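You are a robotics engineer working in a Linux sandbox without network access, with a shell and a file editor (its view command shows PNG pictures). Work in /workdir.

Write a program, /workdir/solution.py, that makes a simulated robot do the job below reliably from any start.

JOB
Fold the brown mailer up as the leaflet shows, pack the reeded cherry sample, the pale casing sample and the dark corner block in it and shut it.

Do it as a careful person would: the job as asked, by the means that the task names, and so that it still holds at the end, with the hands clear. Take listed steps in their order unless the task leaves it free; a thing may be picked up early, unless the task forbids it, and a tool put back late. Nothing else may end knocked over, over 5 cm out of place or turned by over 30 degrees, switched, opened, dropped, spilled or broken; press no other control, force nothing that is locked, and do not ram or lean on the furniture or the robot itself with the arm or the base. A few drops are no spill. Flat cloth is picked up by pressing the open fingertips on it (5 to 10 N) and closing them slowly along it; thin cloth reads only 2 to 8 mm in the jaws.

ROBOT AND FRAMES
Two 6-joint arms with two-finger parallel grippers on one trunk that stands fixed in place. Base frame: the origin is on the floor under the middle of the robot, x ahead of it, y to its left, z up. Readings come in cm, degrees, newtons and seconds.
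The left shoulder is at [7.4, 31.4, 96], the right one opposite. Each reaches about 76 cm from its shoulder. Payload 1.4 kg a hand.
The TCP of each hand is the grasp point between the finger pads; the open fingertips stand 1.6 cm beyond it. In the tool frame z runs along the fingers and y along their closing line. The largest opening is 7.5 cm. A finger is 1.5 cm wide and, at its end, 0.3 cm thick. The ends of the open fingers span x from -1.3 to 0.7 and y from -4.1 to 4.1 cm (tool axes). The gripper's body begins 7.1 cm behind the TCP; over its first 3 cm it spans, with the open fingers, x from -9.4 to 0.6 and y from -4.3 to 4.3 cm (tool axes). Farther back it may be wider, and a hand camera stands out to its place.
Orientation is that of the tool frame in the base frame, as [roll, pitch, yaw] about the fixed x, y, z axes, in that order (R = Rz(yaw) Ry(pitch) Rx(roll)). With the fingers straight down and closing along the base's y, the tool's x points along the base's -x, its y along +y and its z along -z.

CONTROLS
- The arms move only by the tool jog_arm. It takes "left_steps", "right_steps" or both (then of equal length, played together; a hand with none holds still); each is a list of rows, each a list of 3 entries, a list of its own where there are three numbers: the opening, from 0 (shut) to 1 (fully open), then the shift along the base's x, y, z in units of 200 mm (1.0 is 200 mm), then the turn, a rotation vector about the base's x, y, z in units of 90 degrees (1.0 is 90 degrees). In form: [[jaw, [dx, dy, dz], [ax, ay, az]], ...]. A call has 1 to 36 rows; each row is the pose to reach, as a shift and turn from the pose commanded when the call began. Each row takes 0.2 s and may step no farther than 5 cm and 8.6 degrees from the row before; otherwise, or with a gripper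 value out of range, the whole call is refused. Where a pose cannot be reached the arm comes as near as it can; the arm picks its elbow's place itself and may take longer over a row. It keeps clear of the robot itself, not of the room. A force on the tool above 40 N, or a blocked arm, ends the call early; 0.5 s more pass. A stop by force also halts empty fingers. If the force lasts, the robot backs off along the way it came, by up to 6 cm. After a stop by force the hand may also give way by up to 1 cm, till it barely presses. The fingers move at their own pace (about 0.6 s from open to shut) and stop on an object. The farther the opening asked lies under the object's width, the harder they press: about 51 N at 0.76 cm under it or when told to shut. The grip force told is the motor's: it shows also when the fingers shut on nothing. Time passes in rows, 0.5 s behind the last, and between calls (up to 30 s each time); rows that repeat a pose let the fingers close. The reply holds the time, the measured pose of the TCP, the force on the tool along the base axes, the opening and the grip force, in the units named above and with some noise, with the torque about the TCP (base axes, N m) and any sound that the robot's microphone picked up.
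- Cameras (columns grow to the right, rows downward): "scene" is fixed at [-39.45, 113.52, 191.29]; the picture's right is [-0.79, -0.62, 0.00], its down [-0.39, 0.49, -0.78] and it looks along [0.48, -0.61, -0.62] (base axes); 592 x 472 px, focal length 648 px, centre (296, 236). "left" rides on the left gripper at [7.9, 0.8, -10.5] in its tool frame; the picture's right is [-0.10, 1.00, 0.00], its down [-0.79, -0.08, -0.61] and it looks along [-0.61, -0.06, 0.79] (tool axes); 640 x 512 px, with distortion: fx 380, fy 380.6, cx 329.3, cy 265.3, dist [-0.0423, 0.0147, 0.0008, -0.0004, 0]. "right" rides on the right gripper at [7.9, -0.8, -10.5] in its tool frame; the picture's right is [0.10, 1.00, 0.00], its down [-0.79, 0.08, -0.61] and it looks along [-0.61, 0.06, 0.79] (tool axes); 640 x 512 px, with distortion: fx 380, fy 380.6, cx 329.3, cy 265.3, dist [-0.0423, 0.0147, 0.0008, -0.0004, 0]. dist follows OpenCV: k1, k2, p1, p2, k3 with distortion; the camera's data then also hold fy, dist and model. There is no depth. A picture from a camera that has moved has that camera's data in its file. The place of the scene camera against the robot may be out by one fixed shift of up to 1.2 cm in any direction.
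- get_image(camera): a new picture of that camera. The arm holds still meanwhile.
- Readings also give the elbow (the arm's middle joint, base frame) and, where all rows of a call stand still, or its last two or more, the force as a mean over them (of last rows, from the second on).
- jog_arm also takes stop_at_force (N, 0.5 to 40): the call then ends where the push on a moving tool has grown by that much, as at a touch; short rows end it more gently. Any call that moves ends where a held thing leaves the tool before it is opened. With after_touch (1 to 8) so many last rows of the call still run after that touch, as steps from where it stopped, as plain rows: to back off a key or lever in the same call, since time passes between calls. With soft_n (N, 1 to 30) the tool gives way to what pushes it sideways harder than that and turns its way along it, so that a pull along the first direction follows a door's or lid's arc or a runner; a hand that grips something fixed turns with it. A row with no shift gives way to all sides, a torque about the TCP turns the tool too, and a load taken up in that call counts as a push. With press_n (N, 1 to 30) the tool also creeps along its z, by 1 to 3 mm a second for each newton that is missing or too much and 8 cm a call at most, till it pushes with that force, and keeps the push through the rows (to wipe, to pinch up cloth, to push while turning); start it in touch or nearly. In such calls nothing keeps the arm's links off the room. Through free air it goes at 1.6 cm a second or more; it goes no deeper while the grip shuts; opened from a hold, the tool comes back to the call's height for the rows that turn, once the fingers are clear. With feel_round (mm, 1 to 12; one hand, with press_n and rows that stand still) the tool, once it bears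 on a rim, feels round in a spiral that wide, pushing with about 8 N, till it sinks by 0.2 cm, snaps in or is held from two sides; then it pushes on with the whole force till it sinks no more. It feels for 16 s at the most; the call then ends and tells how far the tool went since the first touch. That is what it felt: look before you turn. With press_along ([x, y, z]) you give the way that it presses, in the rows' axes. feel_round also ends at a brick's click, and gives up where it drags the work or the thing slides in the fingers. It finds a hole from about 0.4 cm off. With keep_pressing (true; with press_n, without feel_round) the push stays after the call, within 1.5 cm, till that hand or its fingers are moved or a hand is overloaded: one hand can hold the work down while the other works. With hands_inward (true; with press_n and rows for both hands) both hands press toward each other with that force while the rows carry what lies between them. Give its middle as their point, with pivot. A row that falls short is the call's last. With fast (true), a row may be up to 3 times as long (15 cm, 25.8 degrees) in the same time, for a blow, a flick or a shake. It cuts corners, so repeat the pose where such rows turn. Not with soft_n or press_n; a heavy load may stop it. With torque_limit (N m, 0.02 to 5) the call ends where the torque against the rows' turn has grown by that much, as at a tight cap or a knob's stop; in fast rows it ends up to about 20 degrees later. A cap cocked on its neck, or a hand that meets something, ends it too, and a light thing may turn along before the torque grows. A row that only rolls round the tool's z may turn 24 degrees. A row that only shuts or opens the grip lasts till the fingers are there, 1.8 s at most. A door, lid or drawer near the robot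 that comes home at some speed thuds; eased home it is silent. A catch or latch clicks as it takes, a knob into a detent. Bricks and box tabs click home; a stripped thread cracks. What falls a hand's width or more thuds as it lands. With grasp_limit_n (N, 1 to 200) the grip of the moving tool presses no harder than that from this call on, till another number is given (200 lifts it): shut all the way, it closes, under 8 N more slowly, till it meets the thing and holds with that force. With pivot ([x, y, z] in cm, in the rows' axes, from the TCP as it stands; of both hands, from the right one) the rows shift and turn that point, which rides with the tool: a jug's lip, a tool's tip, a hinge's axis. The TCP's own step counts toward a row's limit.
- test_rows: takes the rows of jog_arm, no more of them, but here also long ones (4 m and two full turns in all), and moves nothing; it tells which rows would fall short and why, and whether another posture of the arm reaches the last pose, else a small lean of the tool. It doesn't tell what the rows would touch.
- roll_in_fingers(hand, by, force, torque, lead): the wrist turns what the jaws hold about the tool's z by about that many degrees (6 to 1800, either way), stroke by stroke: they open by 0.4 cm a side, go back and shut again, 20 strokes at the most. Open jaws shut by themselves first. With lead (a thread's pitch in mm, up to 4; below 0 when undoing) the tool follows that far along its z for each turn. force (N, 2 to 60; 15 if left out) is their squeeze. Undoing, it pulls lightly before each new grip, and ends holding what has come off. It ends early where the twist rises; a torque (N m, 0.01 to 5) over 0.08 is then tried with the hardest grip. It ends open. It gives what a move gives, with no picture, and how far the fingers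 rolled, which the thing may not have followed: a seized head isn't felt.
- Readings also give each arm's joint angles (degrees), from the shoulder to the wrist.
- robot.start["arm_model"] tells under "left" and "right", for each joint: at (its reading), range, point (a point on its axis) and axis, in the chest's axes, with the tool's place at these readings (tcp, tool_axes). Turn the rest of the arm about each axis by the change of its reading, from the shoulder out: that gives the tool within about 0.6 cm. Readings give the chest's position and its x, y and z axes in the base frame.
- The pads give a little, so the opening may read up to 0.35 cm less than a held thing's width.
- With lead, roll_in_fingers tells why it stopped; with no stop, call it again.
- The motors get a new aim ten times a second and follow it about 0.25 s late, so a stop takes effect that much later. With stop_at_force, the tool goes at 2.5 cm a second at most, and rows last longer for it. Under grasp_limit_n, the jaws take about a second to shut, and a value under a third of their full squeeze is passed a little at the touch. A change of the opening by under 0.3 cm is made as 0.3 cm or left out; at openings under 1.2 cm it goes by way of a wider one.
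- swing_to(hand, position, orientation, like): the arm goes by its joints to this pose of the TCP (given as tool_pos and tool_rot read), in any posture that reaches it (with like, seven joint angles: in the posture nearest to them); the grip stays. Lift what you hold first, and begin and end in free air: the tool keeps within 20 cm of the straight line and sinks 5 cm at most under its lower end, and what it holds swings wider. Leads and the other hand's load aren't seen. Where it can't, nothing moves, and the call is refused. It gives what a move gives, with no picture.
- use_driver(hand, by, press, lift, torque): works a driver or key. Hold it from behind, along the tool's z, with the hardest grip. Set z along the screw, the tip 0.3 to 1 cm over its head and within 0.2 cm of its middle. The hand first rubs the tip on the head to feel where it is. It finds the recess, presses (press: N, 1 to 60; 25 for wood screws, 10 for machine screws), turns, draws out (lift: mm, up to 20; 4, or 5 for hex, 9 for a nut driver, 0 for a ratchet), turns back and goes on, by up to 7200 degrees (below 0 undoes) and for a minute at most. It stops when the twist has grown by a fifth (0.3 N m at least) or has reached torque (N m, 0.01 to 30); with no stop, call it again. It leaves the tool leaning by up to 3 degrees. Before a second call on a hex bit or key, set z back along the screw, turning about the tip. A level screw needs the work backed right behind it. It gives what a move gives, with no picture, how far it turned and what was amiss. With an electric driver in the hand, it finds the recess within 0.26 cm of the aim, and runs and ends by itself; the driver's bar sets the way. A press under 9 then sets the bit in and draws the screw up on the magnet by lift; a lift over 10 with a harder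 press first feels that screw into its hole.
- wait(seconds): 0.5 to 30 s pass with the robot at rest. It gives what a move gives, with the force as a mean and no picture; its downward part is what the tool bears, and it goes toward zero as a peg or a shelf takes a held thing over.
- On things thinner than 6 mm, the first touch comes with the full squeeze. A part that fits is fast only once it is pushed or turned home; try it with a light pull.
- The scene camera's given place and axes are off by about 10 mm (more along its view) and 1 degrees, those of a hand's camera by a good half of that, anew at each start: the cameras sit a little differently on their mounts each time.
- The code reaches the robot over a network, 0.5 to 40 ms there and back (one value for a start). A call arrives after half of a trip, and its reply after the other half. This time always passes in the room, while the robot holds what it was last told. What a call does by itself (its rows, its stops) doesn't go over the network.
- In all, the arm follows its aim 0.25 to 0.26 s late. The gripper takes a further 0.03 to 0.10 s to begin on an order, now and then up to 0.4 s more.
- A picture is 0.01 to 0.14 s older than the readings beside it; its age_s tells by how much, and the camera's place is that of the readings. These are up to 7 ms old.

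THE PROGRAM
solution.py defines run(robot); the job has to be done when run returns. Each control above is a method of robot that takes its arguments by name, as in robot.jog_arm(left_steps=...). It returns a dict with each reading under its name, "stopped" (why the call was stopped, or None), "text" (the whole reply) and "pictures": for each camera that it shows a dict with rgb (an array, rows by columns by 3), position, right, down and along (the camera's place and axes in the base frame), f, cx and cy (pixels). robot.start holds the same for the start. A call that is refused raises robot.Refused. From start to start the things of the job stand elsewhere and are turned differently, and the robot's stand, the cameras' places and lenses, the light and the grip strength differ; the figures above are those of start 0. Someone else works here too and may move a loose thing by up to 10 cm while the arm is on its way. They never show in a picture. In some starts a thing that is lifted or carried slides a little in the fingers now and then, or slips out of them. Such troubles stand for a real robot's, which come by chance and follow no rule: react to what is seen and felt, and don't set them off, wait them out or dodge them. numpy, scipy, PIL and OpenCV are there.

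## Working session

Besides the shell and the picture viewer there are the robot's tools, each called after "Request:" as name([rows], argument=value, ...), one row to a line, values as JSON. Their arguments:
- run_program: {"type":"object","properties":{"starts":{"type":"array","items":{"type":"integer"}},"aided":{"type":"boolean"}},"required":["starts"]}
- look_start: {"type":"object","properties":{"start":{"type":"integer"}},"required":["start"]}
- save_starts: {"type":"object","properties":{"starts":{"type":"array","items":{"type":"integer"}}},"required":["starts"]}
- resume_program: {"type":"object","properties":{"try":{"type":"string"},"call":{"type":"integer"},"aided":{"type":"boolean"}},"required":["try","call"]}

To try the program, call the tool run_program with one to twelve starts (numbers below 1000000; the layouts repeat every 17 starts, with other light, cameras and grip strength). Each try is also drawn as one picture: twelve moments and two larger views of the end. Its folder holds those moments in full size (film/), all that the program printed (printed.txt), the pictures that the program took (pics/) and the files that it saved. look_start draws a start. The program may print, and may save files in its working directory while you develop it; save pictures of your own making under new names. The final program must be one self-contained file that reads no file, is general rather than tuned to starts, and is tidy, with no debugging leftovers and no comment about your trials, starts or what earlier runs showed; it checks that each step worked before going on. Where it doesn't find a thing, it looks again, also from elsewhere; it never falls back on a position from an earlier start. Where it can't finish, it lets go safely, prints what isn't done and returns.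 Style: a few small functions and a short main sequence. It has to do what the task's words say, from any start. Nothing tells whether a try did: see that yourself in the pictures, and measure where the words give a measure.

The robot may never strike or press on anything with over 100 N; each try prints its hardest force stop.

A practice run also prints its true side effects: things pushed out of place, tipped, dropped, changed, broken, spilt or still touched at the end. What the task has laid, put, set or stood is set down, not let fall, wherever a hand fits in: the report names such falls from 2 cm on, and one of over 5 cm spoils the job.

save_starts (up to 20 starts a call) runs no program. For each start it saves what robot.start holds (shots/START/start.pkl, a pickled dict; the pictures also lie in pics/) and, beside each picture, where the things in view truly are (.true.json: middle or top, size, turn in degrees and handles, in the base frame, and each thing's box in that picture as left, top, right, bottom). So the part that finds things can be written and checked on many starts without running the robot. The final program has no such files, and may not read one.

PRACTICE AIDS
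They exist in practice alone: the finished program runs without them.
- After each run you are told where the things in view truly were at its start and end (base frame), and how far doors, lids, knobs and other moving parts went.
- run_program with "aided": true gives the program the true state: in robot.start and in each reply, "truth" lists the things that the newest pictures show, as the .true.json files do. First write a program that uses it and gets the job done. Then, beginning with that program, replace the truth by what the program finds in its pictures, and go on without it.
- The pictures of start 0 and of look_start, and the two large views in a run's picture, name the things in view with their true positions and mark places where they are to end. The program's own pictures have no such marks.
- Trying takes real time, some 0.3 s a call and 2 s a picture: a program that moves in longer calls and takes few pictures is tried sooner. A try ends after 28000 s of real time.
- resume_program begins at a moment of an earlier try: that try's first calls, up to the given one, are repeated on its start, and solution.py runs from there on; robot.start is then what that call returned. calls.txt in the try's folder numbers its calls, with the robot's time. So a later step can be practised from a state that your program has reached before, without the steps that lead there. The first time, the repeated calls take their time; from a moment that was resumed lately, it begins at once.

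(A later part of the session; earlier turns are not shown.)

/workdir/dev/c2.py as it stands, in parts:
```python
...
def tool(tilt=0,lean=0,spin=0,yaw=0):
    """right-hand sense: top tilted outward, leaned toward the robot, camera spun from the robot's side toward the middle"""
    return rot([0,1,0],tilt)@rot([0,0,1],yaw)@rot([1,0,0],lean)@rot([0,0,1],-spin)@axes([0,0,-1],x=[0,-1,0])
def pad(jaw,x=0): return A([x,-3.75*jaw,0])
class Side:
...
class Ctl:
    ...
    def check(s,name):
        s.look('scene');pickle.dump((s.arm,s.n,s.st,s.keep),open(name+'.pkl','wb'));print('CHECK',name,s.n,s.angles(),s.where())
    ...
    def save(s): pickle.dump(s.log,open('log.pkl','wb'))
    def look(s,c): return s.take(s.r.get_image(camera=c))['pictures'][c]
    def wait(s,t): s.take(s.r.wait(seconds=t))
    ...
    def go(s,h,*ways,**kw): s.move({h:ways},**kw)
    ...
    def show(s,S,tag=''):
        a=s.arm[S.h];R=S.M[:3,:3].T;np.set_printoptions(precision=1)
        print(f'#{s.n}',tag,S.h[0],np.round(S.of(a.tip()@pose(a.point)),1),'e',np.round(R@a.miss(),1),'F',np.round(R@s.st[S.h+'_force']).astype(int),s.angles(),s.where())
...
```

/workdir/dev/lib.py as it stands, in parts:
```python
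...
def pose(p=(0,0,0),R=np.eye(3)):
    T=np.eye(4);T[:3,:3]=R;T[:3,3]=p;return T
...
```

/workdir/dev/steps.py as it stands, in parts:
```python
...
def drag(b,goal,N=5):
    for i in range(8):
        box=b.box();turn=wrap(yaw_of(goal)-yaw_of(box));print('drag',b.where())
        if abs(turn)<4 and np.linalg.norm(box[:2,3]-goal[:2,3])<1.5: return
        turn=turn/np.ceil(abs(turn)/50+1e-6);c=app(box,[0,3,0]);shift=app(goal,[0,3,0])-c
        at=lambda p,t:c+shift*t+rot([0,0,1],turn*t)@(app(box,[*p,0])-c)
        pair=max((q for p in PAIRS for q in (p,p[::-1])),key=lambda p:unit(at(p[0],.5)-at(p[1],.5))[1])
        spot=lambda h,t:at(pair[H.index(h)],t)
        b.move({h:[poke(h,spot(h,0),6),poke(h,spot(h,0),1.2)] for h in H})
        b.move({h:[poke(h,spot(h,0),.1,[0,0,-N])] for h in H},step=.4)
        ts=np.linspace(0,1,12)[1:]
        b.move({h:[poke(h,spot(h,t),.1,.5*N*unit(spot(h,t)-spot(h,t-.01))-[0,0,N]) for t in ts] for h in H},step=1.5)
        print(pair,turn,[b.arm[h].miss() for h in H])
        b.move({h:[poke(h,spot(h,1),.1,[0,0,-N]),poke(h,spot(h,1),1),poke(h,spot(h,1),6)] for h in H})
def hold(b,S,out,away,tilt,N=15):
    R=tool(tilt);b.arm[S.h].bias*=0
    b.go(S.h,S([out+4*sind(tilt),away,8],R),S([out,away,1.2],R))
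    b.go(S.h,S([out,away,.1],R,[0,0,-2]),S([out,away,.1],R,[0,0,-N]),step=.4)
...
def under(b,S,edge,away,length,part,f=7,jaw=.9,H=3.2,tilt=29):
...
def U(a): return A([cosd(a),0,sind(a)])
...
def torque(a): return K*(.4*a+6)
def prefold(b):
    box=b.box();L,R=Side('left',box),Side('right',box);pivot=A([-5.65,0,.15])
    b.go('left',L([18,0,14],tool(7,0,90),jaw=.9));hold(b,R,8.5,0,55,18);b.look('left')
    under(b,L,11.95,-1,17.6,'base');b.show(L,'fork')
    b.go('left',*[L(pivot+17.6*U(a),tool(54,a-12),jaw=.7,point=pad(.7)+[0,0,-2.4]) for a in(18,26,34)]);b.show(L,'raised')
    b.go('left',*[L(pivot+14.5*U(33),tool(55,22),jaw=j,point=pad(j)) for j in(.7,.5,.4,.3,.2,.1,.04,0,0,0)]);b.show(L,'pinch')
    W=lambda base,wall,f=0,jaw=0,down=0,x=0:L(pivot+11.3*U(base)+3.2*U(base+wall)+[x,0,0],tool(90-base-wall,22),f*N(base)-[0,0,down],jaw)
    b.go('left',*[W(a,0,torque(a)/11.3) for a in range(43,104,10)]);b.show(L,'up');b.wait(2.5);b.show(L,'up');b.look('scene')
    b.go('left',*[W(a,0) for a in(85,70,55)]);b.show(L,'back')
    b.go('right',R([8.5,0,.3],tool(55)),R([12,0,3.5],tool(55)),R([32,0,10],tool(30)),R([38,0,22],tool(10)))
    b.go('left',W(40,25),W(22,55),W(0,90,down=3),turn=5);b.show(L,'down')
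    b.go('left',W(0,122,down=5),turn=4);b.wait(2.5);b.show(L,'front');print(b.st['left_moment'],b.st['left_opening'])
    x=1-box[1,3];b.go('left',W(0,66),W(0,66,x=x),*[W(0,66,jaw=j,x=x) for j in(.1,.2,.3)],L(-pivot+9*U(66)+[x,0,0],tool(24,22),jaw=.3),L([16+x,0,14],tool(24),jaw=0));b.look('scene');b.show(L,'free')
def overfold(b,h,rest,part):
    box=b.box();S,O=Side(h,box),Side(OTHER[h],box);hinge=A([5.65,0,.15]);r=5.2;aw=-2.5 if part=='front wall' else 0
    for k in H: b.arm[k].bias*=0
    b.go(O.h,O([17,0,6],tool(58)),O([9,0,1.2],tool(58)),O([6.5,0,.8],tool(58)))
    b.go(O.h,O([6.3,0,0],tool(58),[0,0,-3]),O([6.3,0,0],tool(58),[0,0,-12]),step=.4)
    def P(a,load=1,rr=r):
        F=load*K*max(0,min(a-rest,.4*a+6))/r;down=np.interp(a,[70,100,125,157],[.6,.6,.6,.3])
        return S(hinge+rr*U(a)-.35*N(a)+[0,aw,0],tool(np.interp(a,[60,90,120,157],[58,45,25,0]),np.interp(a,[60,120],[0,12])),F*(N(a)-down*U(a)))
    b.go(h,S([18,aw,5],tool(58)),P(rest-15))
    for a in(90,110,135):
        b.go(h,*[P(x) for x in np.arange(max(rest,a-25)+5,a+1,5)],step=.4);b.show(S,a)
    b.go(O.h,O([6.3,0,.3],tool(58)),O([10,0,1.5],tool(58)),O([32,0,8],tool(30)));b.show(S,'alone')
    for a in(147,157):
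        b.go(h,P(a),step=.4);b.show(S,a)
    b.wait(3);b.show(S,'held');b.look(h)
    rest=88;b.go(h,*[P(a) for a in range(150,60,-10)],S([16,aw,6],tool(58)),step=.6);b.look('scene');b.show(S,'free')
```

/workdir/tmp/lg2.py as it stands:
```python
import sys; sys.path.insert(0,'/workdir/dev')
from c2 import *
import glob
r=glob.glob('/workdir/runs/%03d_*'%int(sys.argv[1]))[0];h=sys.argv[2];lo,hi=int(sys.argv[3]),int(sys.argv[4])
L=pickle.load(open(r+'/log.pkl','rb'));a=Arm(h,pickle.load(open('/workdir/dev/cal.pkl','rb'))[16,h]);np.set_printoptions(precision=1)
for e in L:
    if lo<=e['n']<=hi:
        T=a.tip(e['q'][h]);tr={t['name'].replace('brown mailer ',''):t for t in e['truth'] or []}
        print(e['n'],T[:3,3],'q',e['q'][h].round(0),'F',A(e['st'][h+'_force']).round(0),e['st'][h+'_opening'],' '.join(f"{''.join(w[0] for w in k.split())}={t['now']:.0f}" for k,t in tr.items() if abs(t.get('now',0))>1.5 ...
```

Request:
resume_program(try="023_start16", call=54, aided=true)

```text
start 16: the program ran to its end; ended at 213 s after 44 calls; force stops 0; side effects: none; picture: runs/031_start16/film.png
truly, at the start (base frame, cm): brown mailer middle [41.6, -4.5, 74.1], turned -86.0 degrees; reeded cherry sample middle [33.2, 26.8, 74.9], turned 104.0 degrees; brown mailer inside top [42.0, -4.5, 74.3], turned -86.0 degrees; pale casing sample middle [57.8, 17.8, 74.9], turned -105.0 degrees; dark corner block middle [48.6, -40.5, 74.9], turned -137.0 degrees; brown mailer right front ear middle [33.8, -17.1, 74.1], turned to -0.0 degrees (shut 90.0, open 0.0); brown mailer right outer wall middle [42.5, -17.5, 74.1], turned to -0.0 degrees (shut 90.0, open 0.0); brown mailer right wall top middle [42.8, -20.9, 74.1], turned to 0.0 degrees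 (shut 90.0, open 0.0); brown mailer right inner wall middle [43.1, -24.4, 74.1], turned to 0.0 degrees (shut 90.0, open 0.0); brown mailer front wall middle [32.8, -5.2, 74.1], turned to 0.0 degrees (shut 90.0, open 0.0); brown mailer right back ear middle [51.1, -15.8, 74.1], turned to 0.0 degrees (shut 90.0, open 0.0); brown mailer left front ear middle [32.0, 6.8, 74.1], turned to -0.0 degrees (shut 90.0, open 0.0); brown mailer left inner wall middle [40.1, 15.4, 74.1], turned to 0.0 degrees (shut 90.0, open 0.0); brown mailer left wall top middle [40.3, 11.9, 74.1], turned to 0.0 degrees (shut 90.0, open 0.0); brown mailer left outer wall middle [40.6, 8.5, 74.1], turned to -0.0 degrees (shut 90.0, open 0.0); brown mailer back wall middle [50.4, -3.8, 74.1], turned to -0.0 degrees (shut 90.0, open 0.0)
truly, at the end (base frame, cm): brown mailer middle [42.5, -5.2, 74.1], turned -167.0 degrees; brown mailer inside top [42.6, -5.6, 74.3], turned -167.0 degrees; pale casing sample middle [61.4, 17.8, 74.9], turned -82.0 degrees; dark corner block middle [48.6, -40.5, 74.9], turned -137.0 degrees; brown mailer tuck flap middle [46.7, -23.6, 89.2], turned to 0.1 degrees (shut 90.0, open 0.0); brown mailer lid middle [45.5, -18.3, 83.0], turned to 0.3 degrees (shut 90.0, open 0.0); brown mailer right lid wing middle [34.7, -20.8, 83.0], turned to 0.1 degrees (shut 90.0, open 0.0); brown mailer front wall middle [40.9, 1.8, 76.9], turned to 60.2 degrees (shut 90.0, open 0.0); brown mailer back wall middle [44.2, -12.8, 76.5], turned to 48.6 degrees (shut 90.0, open 0.0); brown mailer left front ear middle [52.6, 4.4, 76.8], turned to 0.1 degrees (shut 90.0, open 0.0); brown mailer right back ear middle [32.5, -15.4, 76.4], turned to 0.1 degrees (shut 90.0, open 0.0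); brown mailer left lid wing middle [56.2, -15.9, 83.0], turned to 0.2 degrees (shut 90.0, open 0.0); brown mailer right front ear middle [29.2, -1.0, 76.8], turned to 0.1 degrees (shut 90.0, open 0.0); brown mailer left back ear middle [55.9, -10.0, 76.4], turned to 0.1 degrees (shut 90.0, open 0.0); brown mailer left outer wall middle [55.2, -2.3, 74.2], turned to 0.0 degrees (shut 90.0, open 0.0); brown mailer right outer wall middle [29.8, -8.1, 74.2], turned to 0.0 degrees (shut 90.0, open 0.0)
truly, parts that move: brown mailer right front ear turns from 90 (shut) to 0 (open) degrees: -0 at the start, -0 to 0.1 on the way, 0.1 at the end; brown mailer right outer wall turns from 90 (shut) to 0 (open) degrees: -0 at the start, -0 to 1.5 on the way, 0 at the end; brown mailer right wall top turns from 90 (shut) to 0 (open) degrees: 0 at the start, 0 to 0.2 on the way, 0.2 at the end; brown mailer right inner wall turns from 90 (shut) to 0 (open) degrees: 0 at the start, 0 to 0.1 on the way, 0.1 at the end; brown mailer front wall turns from 90 (shut) to 0 (open) degrees: 0 at the start, -4.2 to 119.6 on the way, 60.2 at the end; brown mailer right back ear turns from 90 (shut) to 0 (open) degrees: 0 at the start, 0 to 0.1 on the way, 0.1 at the end; brown mailer left front ear turns from 90 (shut) to 0 (open) degrees: -0 at the start, -0 to 0.1 on the way, 0.1 at the end; brown mailer left inner wall turns from 90 (shut) to 0 (open) degrees: 0 at the start, 0 to 0.1 on the way, 0.1 at the end
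under 1
#71 fork l [ 9.9 -0.5  2. ] e [ 0.4 -0.5 -0.6] F [-1 -4  0] bw=10 fw=4 box[41.7, 9.4, 75.2] y-180 t10
#72 raised l [ 9.4 -0.2  9.3] e [ 0.5 -0.2 -0.8] F [ 2  5 -3] bw=30 fw=5 box[41.7, 8.7, 77.0] y-180 t30
#73 pinch l [6.9 0.1 7.6] e [ 0.4  0.1 -0.4] F [0 0 2] bw=31 fw=5 box[41.7, 8.6, 77.1] y-180 t31
#74 up l [-9.8 -0.  14.3] e [-0.9 -0.   0. ] F [ 9 -6 -1] bw=106 fw=-4 low=2 box[41.8, 2.2, 79.6] y-180 t106
#75 up l [-9.8 -0.  14.3] e [-0.9 -0.   0. ] F [ 7 -3  0] bw=106 fw=-4 box[41.8, 2.2, 79.6] y-180 t107
#77 back l [ 2.8  0.1 12.1] e [0.1 0.1 0.1] F [-1 -2  2] bw=56 box[41.8, 7.0, 78.9] y-180 t56
#79 down l [5.1 0.3 3.4] e [-0.5  0.3  0.1] F [ 2 -3  3] bw=48 fw=86 box[42.1, 8.7, 74.2] y-179 t1
#81 front l [3.3 0.2 2.9] e [-0.7  0.2 -0. ] F [ 2 -2  5] bw=48 fw=120 box[42.1, 8.8, 74.1] y-179 t0
[-0.12, 0.04, -0.15] 0.24
#83 free l [ 7.5 -0.1 13.9] e [-0.  -0.1 -0.1] F [ 0 -2  0] bw=48 fw=66 box[42.2, 1.5, 74.1] y-179 t0
CHECK pre 84 bw=48 fw=66 box[42.2, 1.5, 74.1] y-179 t0
#88 90 l [ 6.  -2.9  5.2] e [-0.3 -0.4 -0.2] F [ 2  4 -2] bw=61 fw=74 box[41.6, 0.8, 74.5] y-176 t3
#89 110 l [ 4.6 -4.6  3.5] e [ 0.4 -2.1 -1.6] F [ 3  0 -2] bw=57 fw=90 box[40.8, 0.8, 74.2] y-168 t0
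#90 135 l [ 4.2 -5.6  1.3] e [ 2.  -3.1 -2.8] F [ 6 -3  4] bw=57 fw=99 box[40.6, 0.7, 74.1] y-166 t0
#91 alone l [ 4.  -5.9  1.2] e [ 1.7 -3.4 -2.9] F [ 3 -3  2] bw=52 fw=71 box[41.1, -2.3, 74.1] y-165 t0
#92 147 l [ 3.4 -5.5  0.4] e [ 1.9 -3.  -2.9] F [ 3 -3  3] bw=50 fw=66 box[41.9, -4.0, 74.1] y-166 t0
#93 157 l [ 3.3 -5.5 -0.2] e [ 2.3 -3.  -2.7] F [ 6 -4  6] bw=49 fw=60 box[42.5, -5.2, 74.1] y-167 t0
#94 held l [ 3.3 -5.5 -0.2] e [ 2.3 -3.  -2.7] F [ 4 -3  5] bw=49 fw=60 box[42.5, -5.2, 74.1] y-167 t0
#97 free l [16.1 -2.6  5.9] e [ 0.1 -0.1 -0.1] F [-3 -4  1] bw=49 fw=60 box[42.5, -5.2, 74.1] y-167 t0
CHECK front 98 bw=49 fw=60 box[42.5, -5.2, 74.1] y-167 t0
```

```bash
cd /workdir
python - <<'E'
s=open('dev/steps.py').read()
s=s.replace("K=1.","K=.3").replace("r=5.2;aw=-2.5 if part=='front wall' else 0","aw=0;r=4.6 if part=='front wall' else 5.2")
open('dev/steps.py','w').write(s)
E
cat > solution.py <<'E'
import sys; sys.path.insert(0,'/workdir/dev')
from steps import *
def run(robot):
    b=Ctl(robot,resume='031_start16/pre')
    try:
        overfold(b,'left',66,'front wall');b.check('front')
        overfold(b,'right',48,'back wall');b.check('back')
    except Trouble as e: print('TROUBLE',e)
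    b.save()
E
python dev/dry.py 031_start16/pre
```

```text
dry done
```

Request:
resume_program(try="031_start16", call=84, aided=true)

```text
start 16: the program ran to its end; ended at 245 s after 28 calls; force stops 0; side effects: none; picture: runs/032_start16/film.png
truly, at the start (base frame, cm): brown mailer middle [41.6, -4.5, 74.1], turned -86.0 degrees; reeded cherry sample middle [33.2, 26.8, 74.9], turned 104.0 degrees; brown mailer inside top [42.0, -4.5, 74.3], turned -86.0 degrees; pale casing sample middle [57.8, 17.8, 74.9], turned -105.0 degrees; dark corner block middle [48.6, -40.5, 74.9], turned -137.0 degrees; brown mailer right front ear middle [33.8, -17.1, 74.1], turned to -0.0 degrees (shut 90.0, open 0.0); brown mailer right outer wall middle [42.5, -17.5, 74.1], turned to -0.0 degrees (shut 90.0, open 0.0); brown mailer right wall top middle [42.8, -20.9, 74.1], turned to 0.0 degrees (shut 90.0, open 0.0); brown mailer right inner wall middle [43.1, -24.4, 74.1], turned to 0.0 degrees (shut 90.0, open 0.0); brown mailer front wall middle [32.8, -5.2, 74.1], turned to 0.0 degrees (shut 90.0, open 0.0); brown mailer right back ear middle [51.1, -15.8, 74.1], turned to 0.0 degrees (shut 90.0, open 0.0); brown mailer left front ear middle [32.0, 6.8, 74.1], turned to -0.0 degrees (shut 90.0, open 0.0); brown mailer left inner wall middle [40.1, 15.4, 74.1], turned to 0.0 degrees (shut 90.0, open 0.0); brown mailer left wall top middle [40.3, 11.9, 74.1], turned to 0.0 degrees (shut 90.0, open 0.0); brown mailer left outer wall middle [40.6, 8.5, 74.1], turned to -0.0 degrees (shut 90.0, open 0.0); brown mailer back wall middle [50.4, -3.8, 74.1], turned to -0.0 degrees (shut 90.0, open 0.0)
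truly, at the end (base frame, cm): brown mailer middle [36.5, 13.3, 74.1], turned -160.0 degrees; reeded cherry sample middle [33.1, 26.3, 74.9], turned 106.0 degrees; brown mailer inside top [36.6, 12.9, 74.3], turned -160.0 degrees; pale casing sample middle [62.0, 23.4, 74.9], turned -128.0 degrees; dark corner block middle [48.6, -40.5, 74.9], turned -137.0 degrees; brown mailer front wall middle [34.1, 19.8, 77.0], turned to 65.0 degrees (shut 90.0, open 0.0); brown mailer left outer wall middle [48.7, 17.8, 74.2], turned to 0.0 degrees (shut 90.0, open 0.0); brown mailer left wall top middle [51.9, 19.0, 74.2], turned to -0.1 degrees (shut 90.0, open 0.0); brown mailer left inner wall middle [55.2, 20.1, 74.2], turned to 0.1 degrees (shut 90.0, open 0.0); brown mailer right front ear middle [22.8, 15.6, 76.9], turned to 0.1 degrees (shut 90.0, open 0.0); brown mailer left back ear middle [50.3, 10.4, 76.5], turned to 0.1 degrees (shut 90.0, open 0.0); brown mailer back wall middle [39.1, 6.2, 76.7], turned to 52.6 degrees (shut 90.0, open 0.0); brown mailer tuck flap middle [42.6, -3.3, 90.2], turned to 0.3 degrees (shut 90.0, open 0.0); brown mailer left lid wing middle [51.2, 5.1, 83.6], turned to 0.2 degrees (shut 90.0, open 0.0); brown mailer lid middle [40.9, 1.3, 83.6], turned to 1.0 degrees (shut 90.0, open 0.0); mailer leaflet middle [82.6, -21.4, 87.3], turned -92.0 degrees
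truly, parts that move: brown mailer right front ear turns from 90 (shut) to 0 (open) degrees: -0 at the start, -0 to 0.1 on the way, 0.1 at the end; brown mailer right outer wall turns from 90 (shut) to 0 (open) degrees: -0 at the start, -0 to 1.5 on the way, 0.3 at the end; brown mailer right wall top turns from 90 (shut) to 0 (open) degrees: 0 at the start, 0 to 0.2 on the way, 0.2 at the end; brown mailer right inner wall turns from 90 (shut) to 0 (open) degrees: 0 at the start, 0 to 0.1 on the way, 0.1 at the end; brown mailer front wall turns from 90 (shut) to 0 (open) degrees: 0 at the start, -4.2 to 119.6 on the way, 65 at the end; brown mailer right back ear turns from 90 (shut) to 0 (open) degrees: 0 at the start, 0 to 0.1 on the way, 0.1 at the end; brown mailer left front ear turns from 90 (shut) to 0 (open) degrees: -0 at the start, -0 to 0.1 on the way, 0.1 at the end; brown mailer left inner wall turns from 90 (shut) to 0 (open) degrees: 0 at the start, 0 to 0.1 on the way, 0.1 at the end
#88 90 l [ 6.4 -0.2  4.5] e [ 0.1 -0.2 -0.2] F [ 0  5 -2] bw=60 fw=71 box[41.8, 0.7, 74.3] y-177 t2
#89 110 l [ 5.  -0.6  3.8] e [ 0.6 -0.6 -0.8] F [ 3  0 -3] bw=58 fw=89 box[41.6, 0.7, 74.2] y-176 t0
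#90 135 l [ 4.7 -1.3  2.2] e [ 2.1 -1.3 -1.4] F [ 6 -2  2] bw=58 fw=93 box[41.5, 0.7, 74.2] y-174 t0
#91 alone l [ 3.8 -1.5  2.2] e [ 1.2 -1.5 -1.4] F [ 3 -2  0] bw=52 fw=71 box[41.5, -2.6, 74.2] y-175 t0
#92 147 l [ 2.8 -1.1  1.6] e [ 0.8 -1.1 -1.3] F [ 3 -3 -1] bw=50 fw=69 box[41.8, -4.5, 74.1] y-175 t0
#93 157 l [ 2.4 -1.   1.1] e [ 0.9 -1.  -1.1] F [ 5 -5  3] bw=50 fw=66 box[41.9, -5.8, 74.1] y-175 t0
#94 held l [ 2.4 -1.   1.2] e [ 0.8 -1.  -1.1] F [ 4 -3  2] bw=50 fw=66 box[41.9, -5.8, 74.1] y-175 t0
#97 free l [16.  -0.1  5.9] e [ 0.  -0.1 -0.1] F [-2 -4  1] bw=49 fw=65 box[41.9, -5.9, 74.1] y-175 t0
CHECK front 98 bw=49 fw=65 box[41.9, -5.9, 74.1] y-175 t0
#102 90 r [ 5.8 -0.4  5. ] e [-0.2 -0.4 -0.4] F [ 1  5 -3] bw=64 fw=65 box[41.4, -5.0, 75.0] y-174 t8
#103 110 r [ 4.6 -0.6  4.4] e [ 0.4 -0.6 -0.8] F [3 4 0] bw=68 fw=65 box[41.3, -4.9, 75.6] y-175 t15
#104 135 r [ 4.3 -1.1  2.8] e [ 2.  -1.1 -1.3] F [ 6 -4  2] bw=93 fw=65 box[41.0, -5.0, 75.1] y-178 t10
#105 alone r [ 2.8 -1.3  3. ] e [ 0.6 -1.3 -1.1] F [ 2 -4  2] bw=66 fw=65 l=2 box[39.8, 4.8, 74.1] y-165 t0
#106 147 r [ 1.6 -0.9  2.4] e [ 0.2 -0.9 -0.9] F [ 1 -3  1] bw=62 fw=65 l=2 box[38.8, 9.6, 74.1] y-165 t0
#107 157 r [ 1.3 -0.7  1.7] e [ 0.3 -0.7 -0.8] F [ 2 -3  2] bw=58 fw=65 box[36.5, 13.2, 74.1] y-160 t0
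#108 held r [ 1.2 -0.7  1.7] e [ 0.2 -0.7 -0.8] F [ 1 -3  1] bw=57 fw=65 box[36.5, 13.2, 74.1] y-160 t0
#111 free r [16.  -0.1  5.8] e [-0.  -0.1 -0.2] F [-1 -1  1] bw=53 fw=65 box[36.5, 13.3, 74.1] y-160 t0
CHECK back 112 bw=53 fw=65 box[36.5, 13.3, 74.1] y-160 t0
```

```bash
cd /workdir
python - <<'E'
s=open('dev/steps.py').read()
a=s.index('def prefold')
s=s[:a]+'''def walls(b):
    box=b.box();S,O=Side('right',box),Side('left',box);pivot=A([-5.65,0,.15]);h=S.h
    b.go(h,S([18,0,14],tool(7,0,90),jaw=.9));hold(b,O,8.5,0,55,14);b.look(h)
    under(b,S,11.95,-1,17.6,'base');b.show(S,'fork')
    b.go(h,*[S(pivot+17.6*U(a),tool(54,a-10),jaw=.7,point=pad(.7)+[0,0,-2.4]) for a in(18,26,34)])
    b.go(h,*[S(pivot+14.3*U(33),tool(55,24),jaw=j,point=pad(j)) for j in(.7,.5,.4,.3,.2,.1,.04,0,0,0)]);b.show(S,'pinch')
    W=lambda base,wall,f=0,jaw=0,down=0,x=0:S(pivot+11.3*U(base)+3.2*U(base+wall)+[x,0,0],tool(90-base-wall,24),-f*U(base)-[0,0,down],jaw)
    b.go(h,*[W(a,0) for a in range(40,101,10)]);b.wait(2);b.show(S,'up')
    b.go(h,*[W(a,0) for a in(85,70,55)])
    b.go(O.h,O([8.5,0,.3],tool(55)),O([12,0,3.5],tool(55)),O([32,0,10],tool(30)),O([42,0,25],tool(10)))
    x=27+box[1,3];b.go(h,W(55,0,x=x));b.show(S,'slid')
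    for a in(90,120,150):
        b.go(h,*[W(t,0,5,x=x) for t in range(a-25,a+1,5)]);b.show(S,a)
    b.wait(2.5);b.look('scene');b.show(S,'held')
    b.go(h,*[W(t,0,f,x=x) for t,f in((140,4),(130,4),(120,3),(110,2),(100,1),(88,0))]);b.show(S,'back')
    x2=12+box[1,3]
    b.go(h,*[W(88*(1-t),88*t,x=x+(x2-x)*t) for t in(.2,.4,.6,.8,1)],turn=5);b.show(S,'down')
    b.go(h,W(0,110,down=3,x=x2),turn=4);b.wait(2.5);b.show(S,'front')
    b.go(h,W(0,70,x=x2))
    S=Side(h,pose([box[0,3]+1,-5,74],rot([0,0,1],-90)));S.M=S.M@pose(R=rot([0,0,1],-45));p=-pivot+3.2*U(70)
    b.go(h,S(p,tool(20,24)),turn=4);b.go(h,*[S(p,tool(20,24),jaw=j) for j in(.1,.2,.3)],S(p+7*U(70),tool(20,24),jaw=.3));b.look('scene');b.show(S,'free')
'''
open('dev/steps.py','w').write(s)
E
cat > solution.py <<'E'
import sys; sys.path.insert(0,'/workdir/dev')
from steps import *
def run(robot):
    b=Ctl(robot,16)
    try:
        drag(b,pose([41,-10,74],rot([0,0,1],0)));b.check('o1')
        walls(b);b.check('walls')
    except Trouble as e: print('TROUBLE',e)
    b.save()
E
sed -i "s/;print('drag',b.where())//; /print(pair,turn/d; s/turn=turn\/np.ceil(abs(turn)\/50+1e-6);/turn=np.clip(turn*1.25,-50,50);/" dev/steps.py
python - <<'E'
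import sys; sys.path.insert(0,'/workdir/dev')
from steps import *
S=Side('right',pose([42,-5,74],rot([0,0,1],-90)));S.M=S.M@pose(R=rot([0,0,1],-45));print(S.M)
E
```

```text
[[-0.71  0.71  0.   42.  ]
 [-0.71 -0.71  0.   -5.  ]
 [ 0.    0.    1.   74.  ]
 [ 0.    0.    0.    1.  ]]
```

Request:
run_program(starts=[16], aided=true)

```text
start 16: the program ran to its end; ended at 125 s after 55 calls; force stops 0; side effects: none; picture: runs/033_start16/film.png
truly, at the start (base frame, cm): brown mailer middle [41.6, -4.5, 74.1], turned -86.0 degrees; reeded cherry sample middle [33.2, 26.8, 74.9], turned 104.0 degrees; brown mailer inside top [42.0, -4.5, 74.3], turned -86.0 degrees; pale casing sample middle [57.8, 17.8, 74.9], turned -105.0 degrees; dark corner block middle [48.6, -40.5, 74.9], turned -137.0 degrees; brown mailer right front ear middle [33.8, -17.1, 74.1], turned to -0.0 degrees (shut 90.0, open 0.0); brown mailer right outer wall middle [42.5, -17.5, 74.1], turned to -0.0 degrees (shut 90.0, open 0.0); brown mailer right wall top middle [42.8, -20.9, 74.1], turned to 0.0 degrees (shut 90.0, open 0.0); brown mailer right inner wall middle [43.1, -24.4, 74.1], turned to 0.0 degrees (shut 90.0, open 0.0); brown mailer front wall middle [32.8, -5.2, 74.1], turned to 0.0 degrees (shut 90.0, open 0.0); brown mailer right back ear middle [51.1, -15.8, 74.1], turned to 0.0 degrees (shut 90.0, open 0.0); brown mailer left front ear middle [32.0, 6.8, 74.1], turned to -0.0 degrees (shut 90.0, open 0.0); brown mailer left inner wall middle [40.1, 15.4, 74.1], turned to 0.0 degrees (shut 90.0, open 0.0); brown mailer left wall top middle [40.3, 11.9, 74.1], turned to 0.0 degrees (shut 90.0, open 0.0); brown mailer left outer wall middle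 [40.6, 8.5, 74.1], turned to -0.0 degrees (shut 90.0, open 0.0); brown mailer back wall middle [50.4, -3.8, 74.1], turned to -0.0 degrees (shut 90.0, open 0.0)
truly, at the end (base frame, cm): brown mailer middle [43.8, -3.8, 74.1], turned -44.0 degrees; reeded cherry sample middle [33.2, 26.8, 74.9], turned 104.0 degrees; brown mailer inside top [44.1, -3.5, 74.3], turned -44.0 degrees; pale casing sample middle [57.6, 20.7, 74.9], turned -109.0 degrees; dark corner block middle [48.6, -40.5, 74.9], turned -137.0 degrees; brown mailer front wall middle [38.6, -9.2, 76.6], turned to 52.2 degrees (shut 90.0, open 0.0); brown mailer left front ear middle [30.0, -0.8, 76.5], turned to 0.1 degrees (shut 90.0, open 0.0); brown mailer right front ear middle [47.3, -17.5, 76.5], turned to 0.1 degrees (shut 90.0, open 0.0); brown mailer left outer wall middle [34.5, 5.3, 74.2], turned to 0.0 degrees (shut 90.0, open 0.0); brown mailer back wall middle [48.7, 1.3, 77.0], turned to 65.3 degrees (shut 90.0, open 0.0); brown mailer right outer wall middle [53.2, -12.8, 74.2], turned to 0.4 degrees (shut 90.0, open 0.0); brown mailer left wall top middle [31.9, 7.7, 74.2], turned to 0.0 degrees (shut 90.0, open 0.0); brown mailer lid middle [51.2, 3.9, 84.9], turned to 0.1 degrees (shut 90.0, open 0.0); brown mailer left back ear middle [40.0, 9.5, 76.9], turned to 0.0 degrees (shut 90.0, open 0.0); brown mailer right wall top middle [55.7, -15.2, 74.2], turned to 0.0 degrees (shut 90.0, open 0.0); brown mailer right back ear middle [57.3, -7.1, 76.9], turned to 0.2 degrees (shut 90.0, open 0.0)
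truly, parts that move: brown mailer right front ear turns from 90 (shut) to 0 (open) degrees: -0 at the start, -0 to 0.1 on the way, 0.1 at the end; brown mailer right outer wall turns from 90 (shut) to 0 (open) degrees: -0 at the start, -2.5 to 2.3 on the way, 0.4 at the end; brown mailer right wall top turns from 90 (shut) to 0 (open) degrees: 0 at the start, 0 to 0 on the way, 0 at the end; brown mailer right inner wall turns from 90 (shut) to 0 (open) degrees: 0 at the start, 0 to 0 on the way, -0 at the end; brown mailer front wall turns from 90 (shut) to 0 (open) degrees: 0 at the start, 0 to 107.5 on the way, 52.2 at the end; brown mailer right back ear turns from 90 (shut) to 0 (open) degrees: 0 at the start, 0 to 0.7 on the way, 0.2 at the end; brown mailer left front ear turns from 90 (shut) to 0 (open) degrees: -0 at the start, -0 to 0.1 on the way, 0.1 at the end; brown mailer left inner wall turns from 90 (shut) to 0 (open) degrees: 0 at the start, 0 to 0 on the way, -0 at the end
CHECK o1 17  box[41.4, -9.8, 74.2] y-1 t0
under 1
#34 fork r [ 9.9 -0.6  1.9] e [ 0.4 -0.5 -0.7] F [-2 -6  1] bw=9 fw=3 box[41.5, -9.5, 75.1] y0 t9
#36 pinch r [7.1 0.6 7.7] e [ 0.7  0.6 -0.2] F [ 3 -1  2] bw=29 fw=6 box[41.5, -8.8, 76.9] y0 t29
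#38 up r [-8.   0.7 15.3] e [0.2 0.7 0.9] F [ 5 -3  1] bw=96 fw=5 box[41.6, -3.3, 79.8] y0 t96
#41 slid r [19.6  0.2 12. ] e [-0.3  0.2 -0. ] F [-3 -4 -1] bw=50 fw=3 box[40.7, -23.3, 78.7] y1 t51
#42 90 r [11.3  0.3 14.9] e [-0.2  0.3  0.2] F [ 3 -5  5] bw=75 fw=12 row=2 box[41.0, -19.4, 79.7] y0 t75
#43 120 r [ 5.4  0.3 14.6] e [1.1 0.3 1.9] F [ 2 -5  9] bw=92 fw=30 box[41.0, -17.6, 79.8] y0 t92
  near right 0.46 [ 51.  67.  54.  84. 146.  54.]
#44 150 r [0.2 1.1 9.1] e [1.2 1.1 1.8] F [ 9 -4  8] bw=138 fw=8 low=-2 l=7 row=-2 box[42.6, -18.6, 78.2] y4 t145
#46 held r [0.2 1.1 9.1] e [1.2 1.1 1.7] F [ 8 -3  7] bw=138 fw=8 lbe=-2 low=-2 l=7 row=-2 box[42.6, -18.6, 78.2] y4 t145
#47 back r [12.7  0.6 15.3] e [0.7 0.6 0.7] F [-2  3  2] bw=86 fw=5 box[41.3, -22.4, 79.8] y-1 t86
#48 down r [7.7 1.4 4.1] e [-0.3  1.4  0.8] F [1 0 4] bw=63 fw=86 box[42.5, -11.7, 74.2] y-1 t0
#50 front r [6.  1.4 3.9] e [-0.8  1.4  0.7] F [ 2 -1  5] bw=63 fw=108 box[42.5, -11.6, 74.1] y-2 t0
#54 free r [ 9.1 -0.1  9.4] e [ 0.  -0.1 -0. ] F [-3 -1 -1] bw=65 fw=52 box[43.8, -3.8, 74.1] y-44 t0
CHECK walls 55 bw=65 fw=52 box[43.8, -3.8, 74.1] y-44 t0
```

```bash
cd /workdir; python tmp/lg2.py 33 right 44 55 | cut -c1-160; sed -n 44,56p runs/033_start16/calls.txt | tr '\n' ';'; echo; python tmp/lg2.py 31 left 74 84| cut -c1-160;  sed -n 74,85p runs/031_start16/calls.txt | tr '\n' ';'; python dev/mont.py 33 3 0.8 f6 f7 f8 f9 f10 f11
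```

```text
44 [ 42.5 -10.1  83.1] q [ 50.  66.  55.  85. 150.  51.] F [-4. -9.  8.] 0.27 fw=8 l=7 bw=138 low=-2 row=-2
45 [ 42.5 -10.   83.1] q [ 50.  66.  55.  85. 150.  51.] F [-4. -8.  7.] 0.27 fw=8 l=7 bw=138 low=-2 row=-2 lbe=-2
46 [ 42.5 -10.   83.1] q [ 50.  66.  55.  85. 150.  51.] F [-4. -8.  7.] 0.27 fw=8 l=7 bw=138 low=-2 row=-2 lbe=-2
47 [ 41.7 -22.5  89.3] q [ 14.   4. 117.  29.  97.  16.] F [3. 2. 2.] 0.27 fw=5 bw=86
48 [ 42.7 -17.5  78.1] q [ 21.  20. 127.   2.  98.  24.] F [-0. -1.  4.] 0.27 fw=86 bw=63
49 [ 42.6 -15.8  77.9] q [ 33.  30. 113.  18. 120.  29.] F [-2. -2.  5.] 0.27 fw=107 bw=63
50 [ 42.7 -15.8  77.9] q [ 33.  30. 112.  18. 120.  29.] F [-1. -2.  5.] 0.27 fw=108 bw=63
51 [ 42.6 -18.7  77.8] q [  9.  20. 133.  -8.  78.  20.] F [-0.  1.  3.] 0.27 fw=69 bw=64
52 [39.3 -9.2 77.9] q [ 38.  18. 135.  -5. 114.  85.] F [-1. -2.  3.] 0.27 fw=66 bw=66
53 [ 35.8 -11.4  83.4] q [ 38.   3. 135.  14. 112.  85.] F [ 1.  3. -1.] 2.31 fw=52 bw=65
54 [ 35.8 -11.4  83.4] q [ 38.   3. 135.  14. 112.  85.] F [ 1.  3. -1.] 2.31 fw=52 bw=65
55 [ 35.8 -11.4  83.4] q [ 38.   3. 135.  14. 112.  85.] F [ 1.  3. -1.] 2.31 fw=52 bw=65
44 105.8 s jog_arm;45 108.8 s wait;46 108.8 s get_image;47 111.8 s jog_arm;48 114.0 s jog_arm;49 115.8 s jog_arm;50 118.8 s wait;51 120.6 s jog_arm;52 123.3 s jog_arm;53 125.1 s jog_arm;54 125.1 s get_image;55 125.2 s get_image;
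74 [41.8 -0.3 88.3] q [ 48.  41.  65.  60. 114.  43.] F [-6.  9. -1.] 0.24 bw=106 fw=-4 low=2
75 [41.8 -0.3 88.3] q [ 48.  41.  65.  60. 114.  43.] F [-4.  6. -0.] 0.24 bw=106 fw=-4
76 [41.8 -0.3 88.3] q [ 48.  41.  65.  60. 114.  43.] F [-4.  6. -0.] 0.24 bw=106 fw=-4
77 [41.8 12.3 86.1] q [ 14.   9. 129.   3.  65.  28.] F [-2. -1.  2.] 0.24 bw=56
78 [41.8 12.3 86.1] q [ 14.   9. 129.   3.  65.  28.] F [ 0. -1.  3.] 0.24 bw=55
79 [41.9 14.6 77.4] q [ 26.  23. 122.   8.  98.  25.] F [-3.  2.  3.] 0.24 fw=86 bw=48
80 [41.8 12.8 76.9] q [ 41.  43.  95.  38. 127.  36.] F [-3.  4.  6.] 0.24 fw=119 bw=48
81 [41.8 12.8 76.9] q [ 41.  43.  95.  38. 127.  36.] F [-2.  2.  5.] 0.24 fw=120 bw=48
82 [41.4 17.  87.9] q [ 9. 24. 96. 49. 66.  9.] F [-2. -0.  0.] 0.0 fw=66 bw=48
83 [41.4 17.  87.9] q [ 9. 24. 96. 49. 66.  9.] F [-2. -0.  0.] 0.0 fw=66 bw=48
84 [41.4 17.  87.9] q [ 9. 24. 96. 49. 66.  9.] F [-2. -0.  0.] 0.0 fw=66 bw=48
74 156.6 s jog_arm;75 159.7 s wait;76 159.7 s get_image;77 162.2 s jog_arm;78 167.7 s jog_arm;79 169.8 s jog_arm;80 172.2 s jog_arm;81 175.2 s wait;82 180.2 s jog_arm;83 180.2 s get_image;84 180.3 s get_image;85 183.9 s jog_arm;6
```

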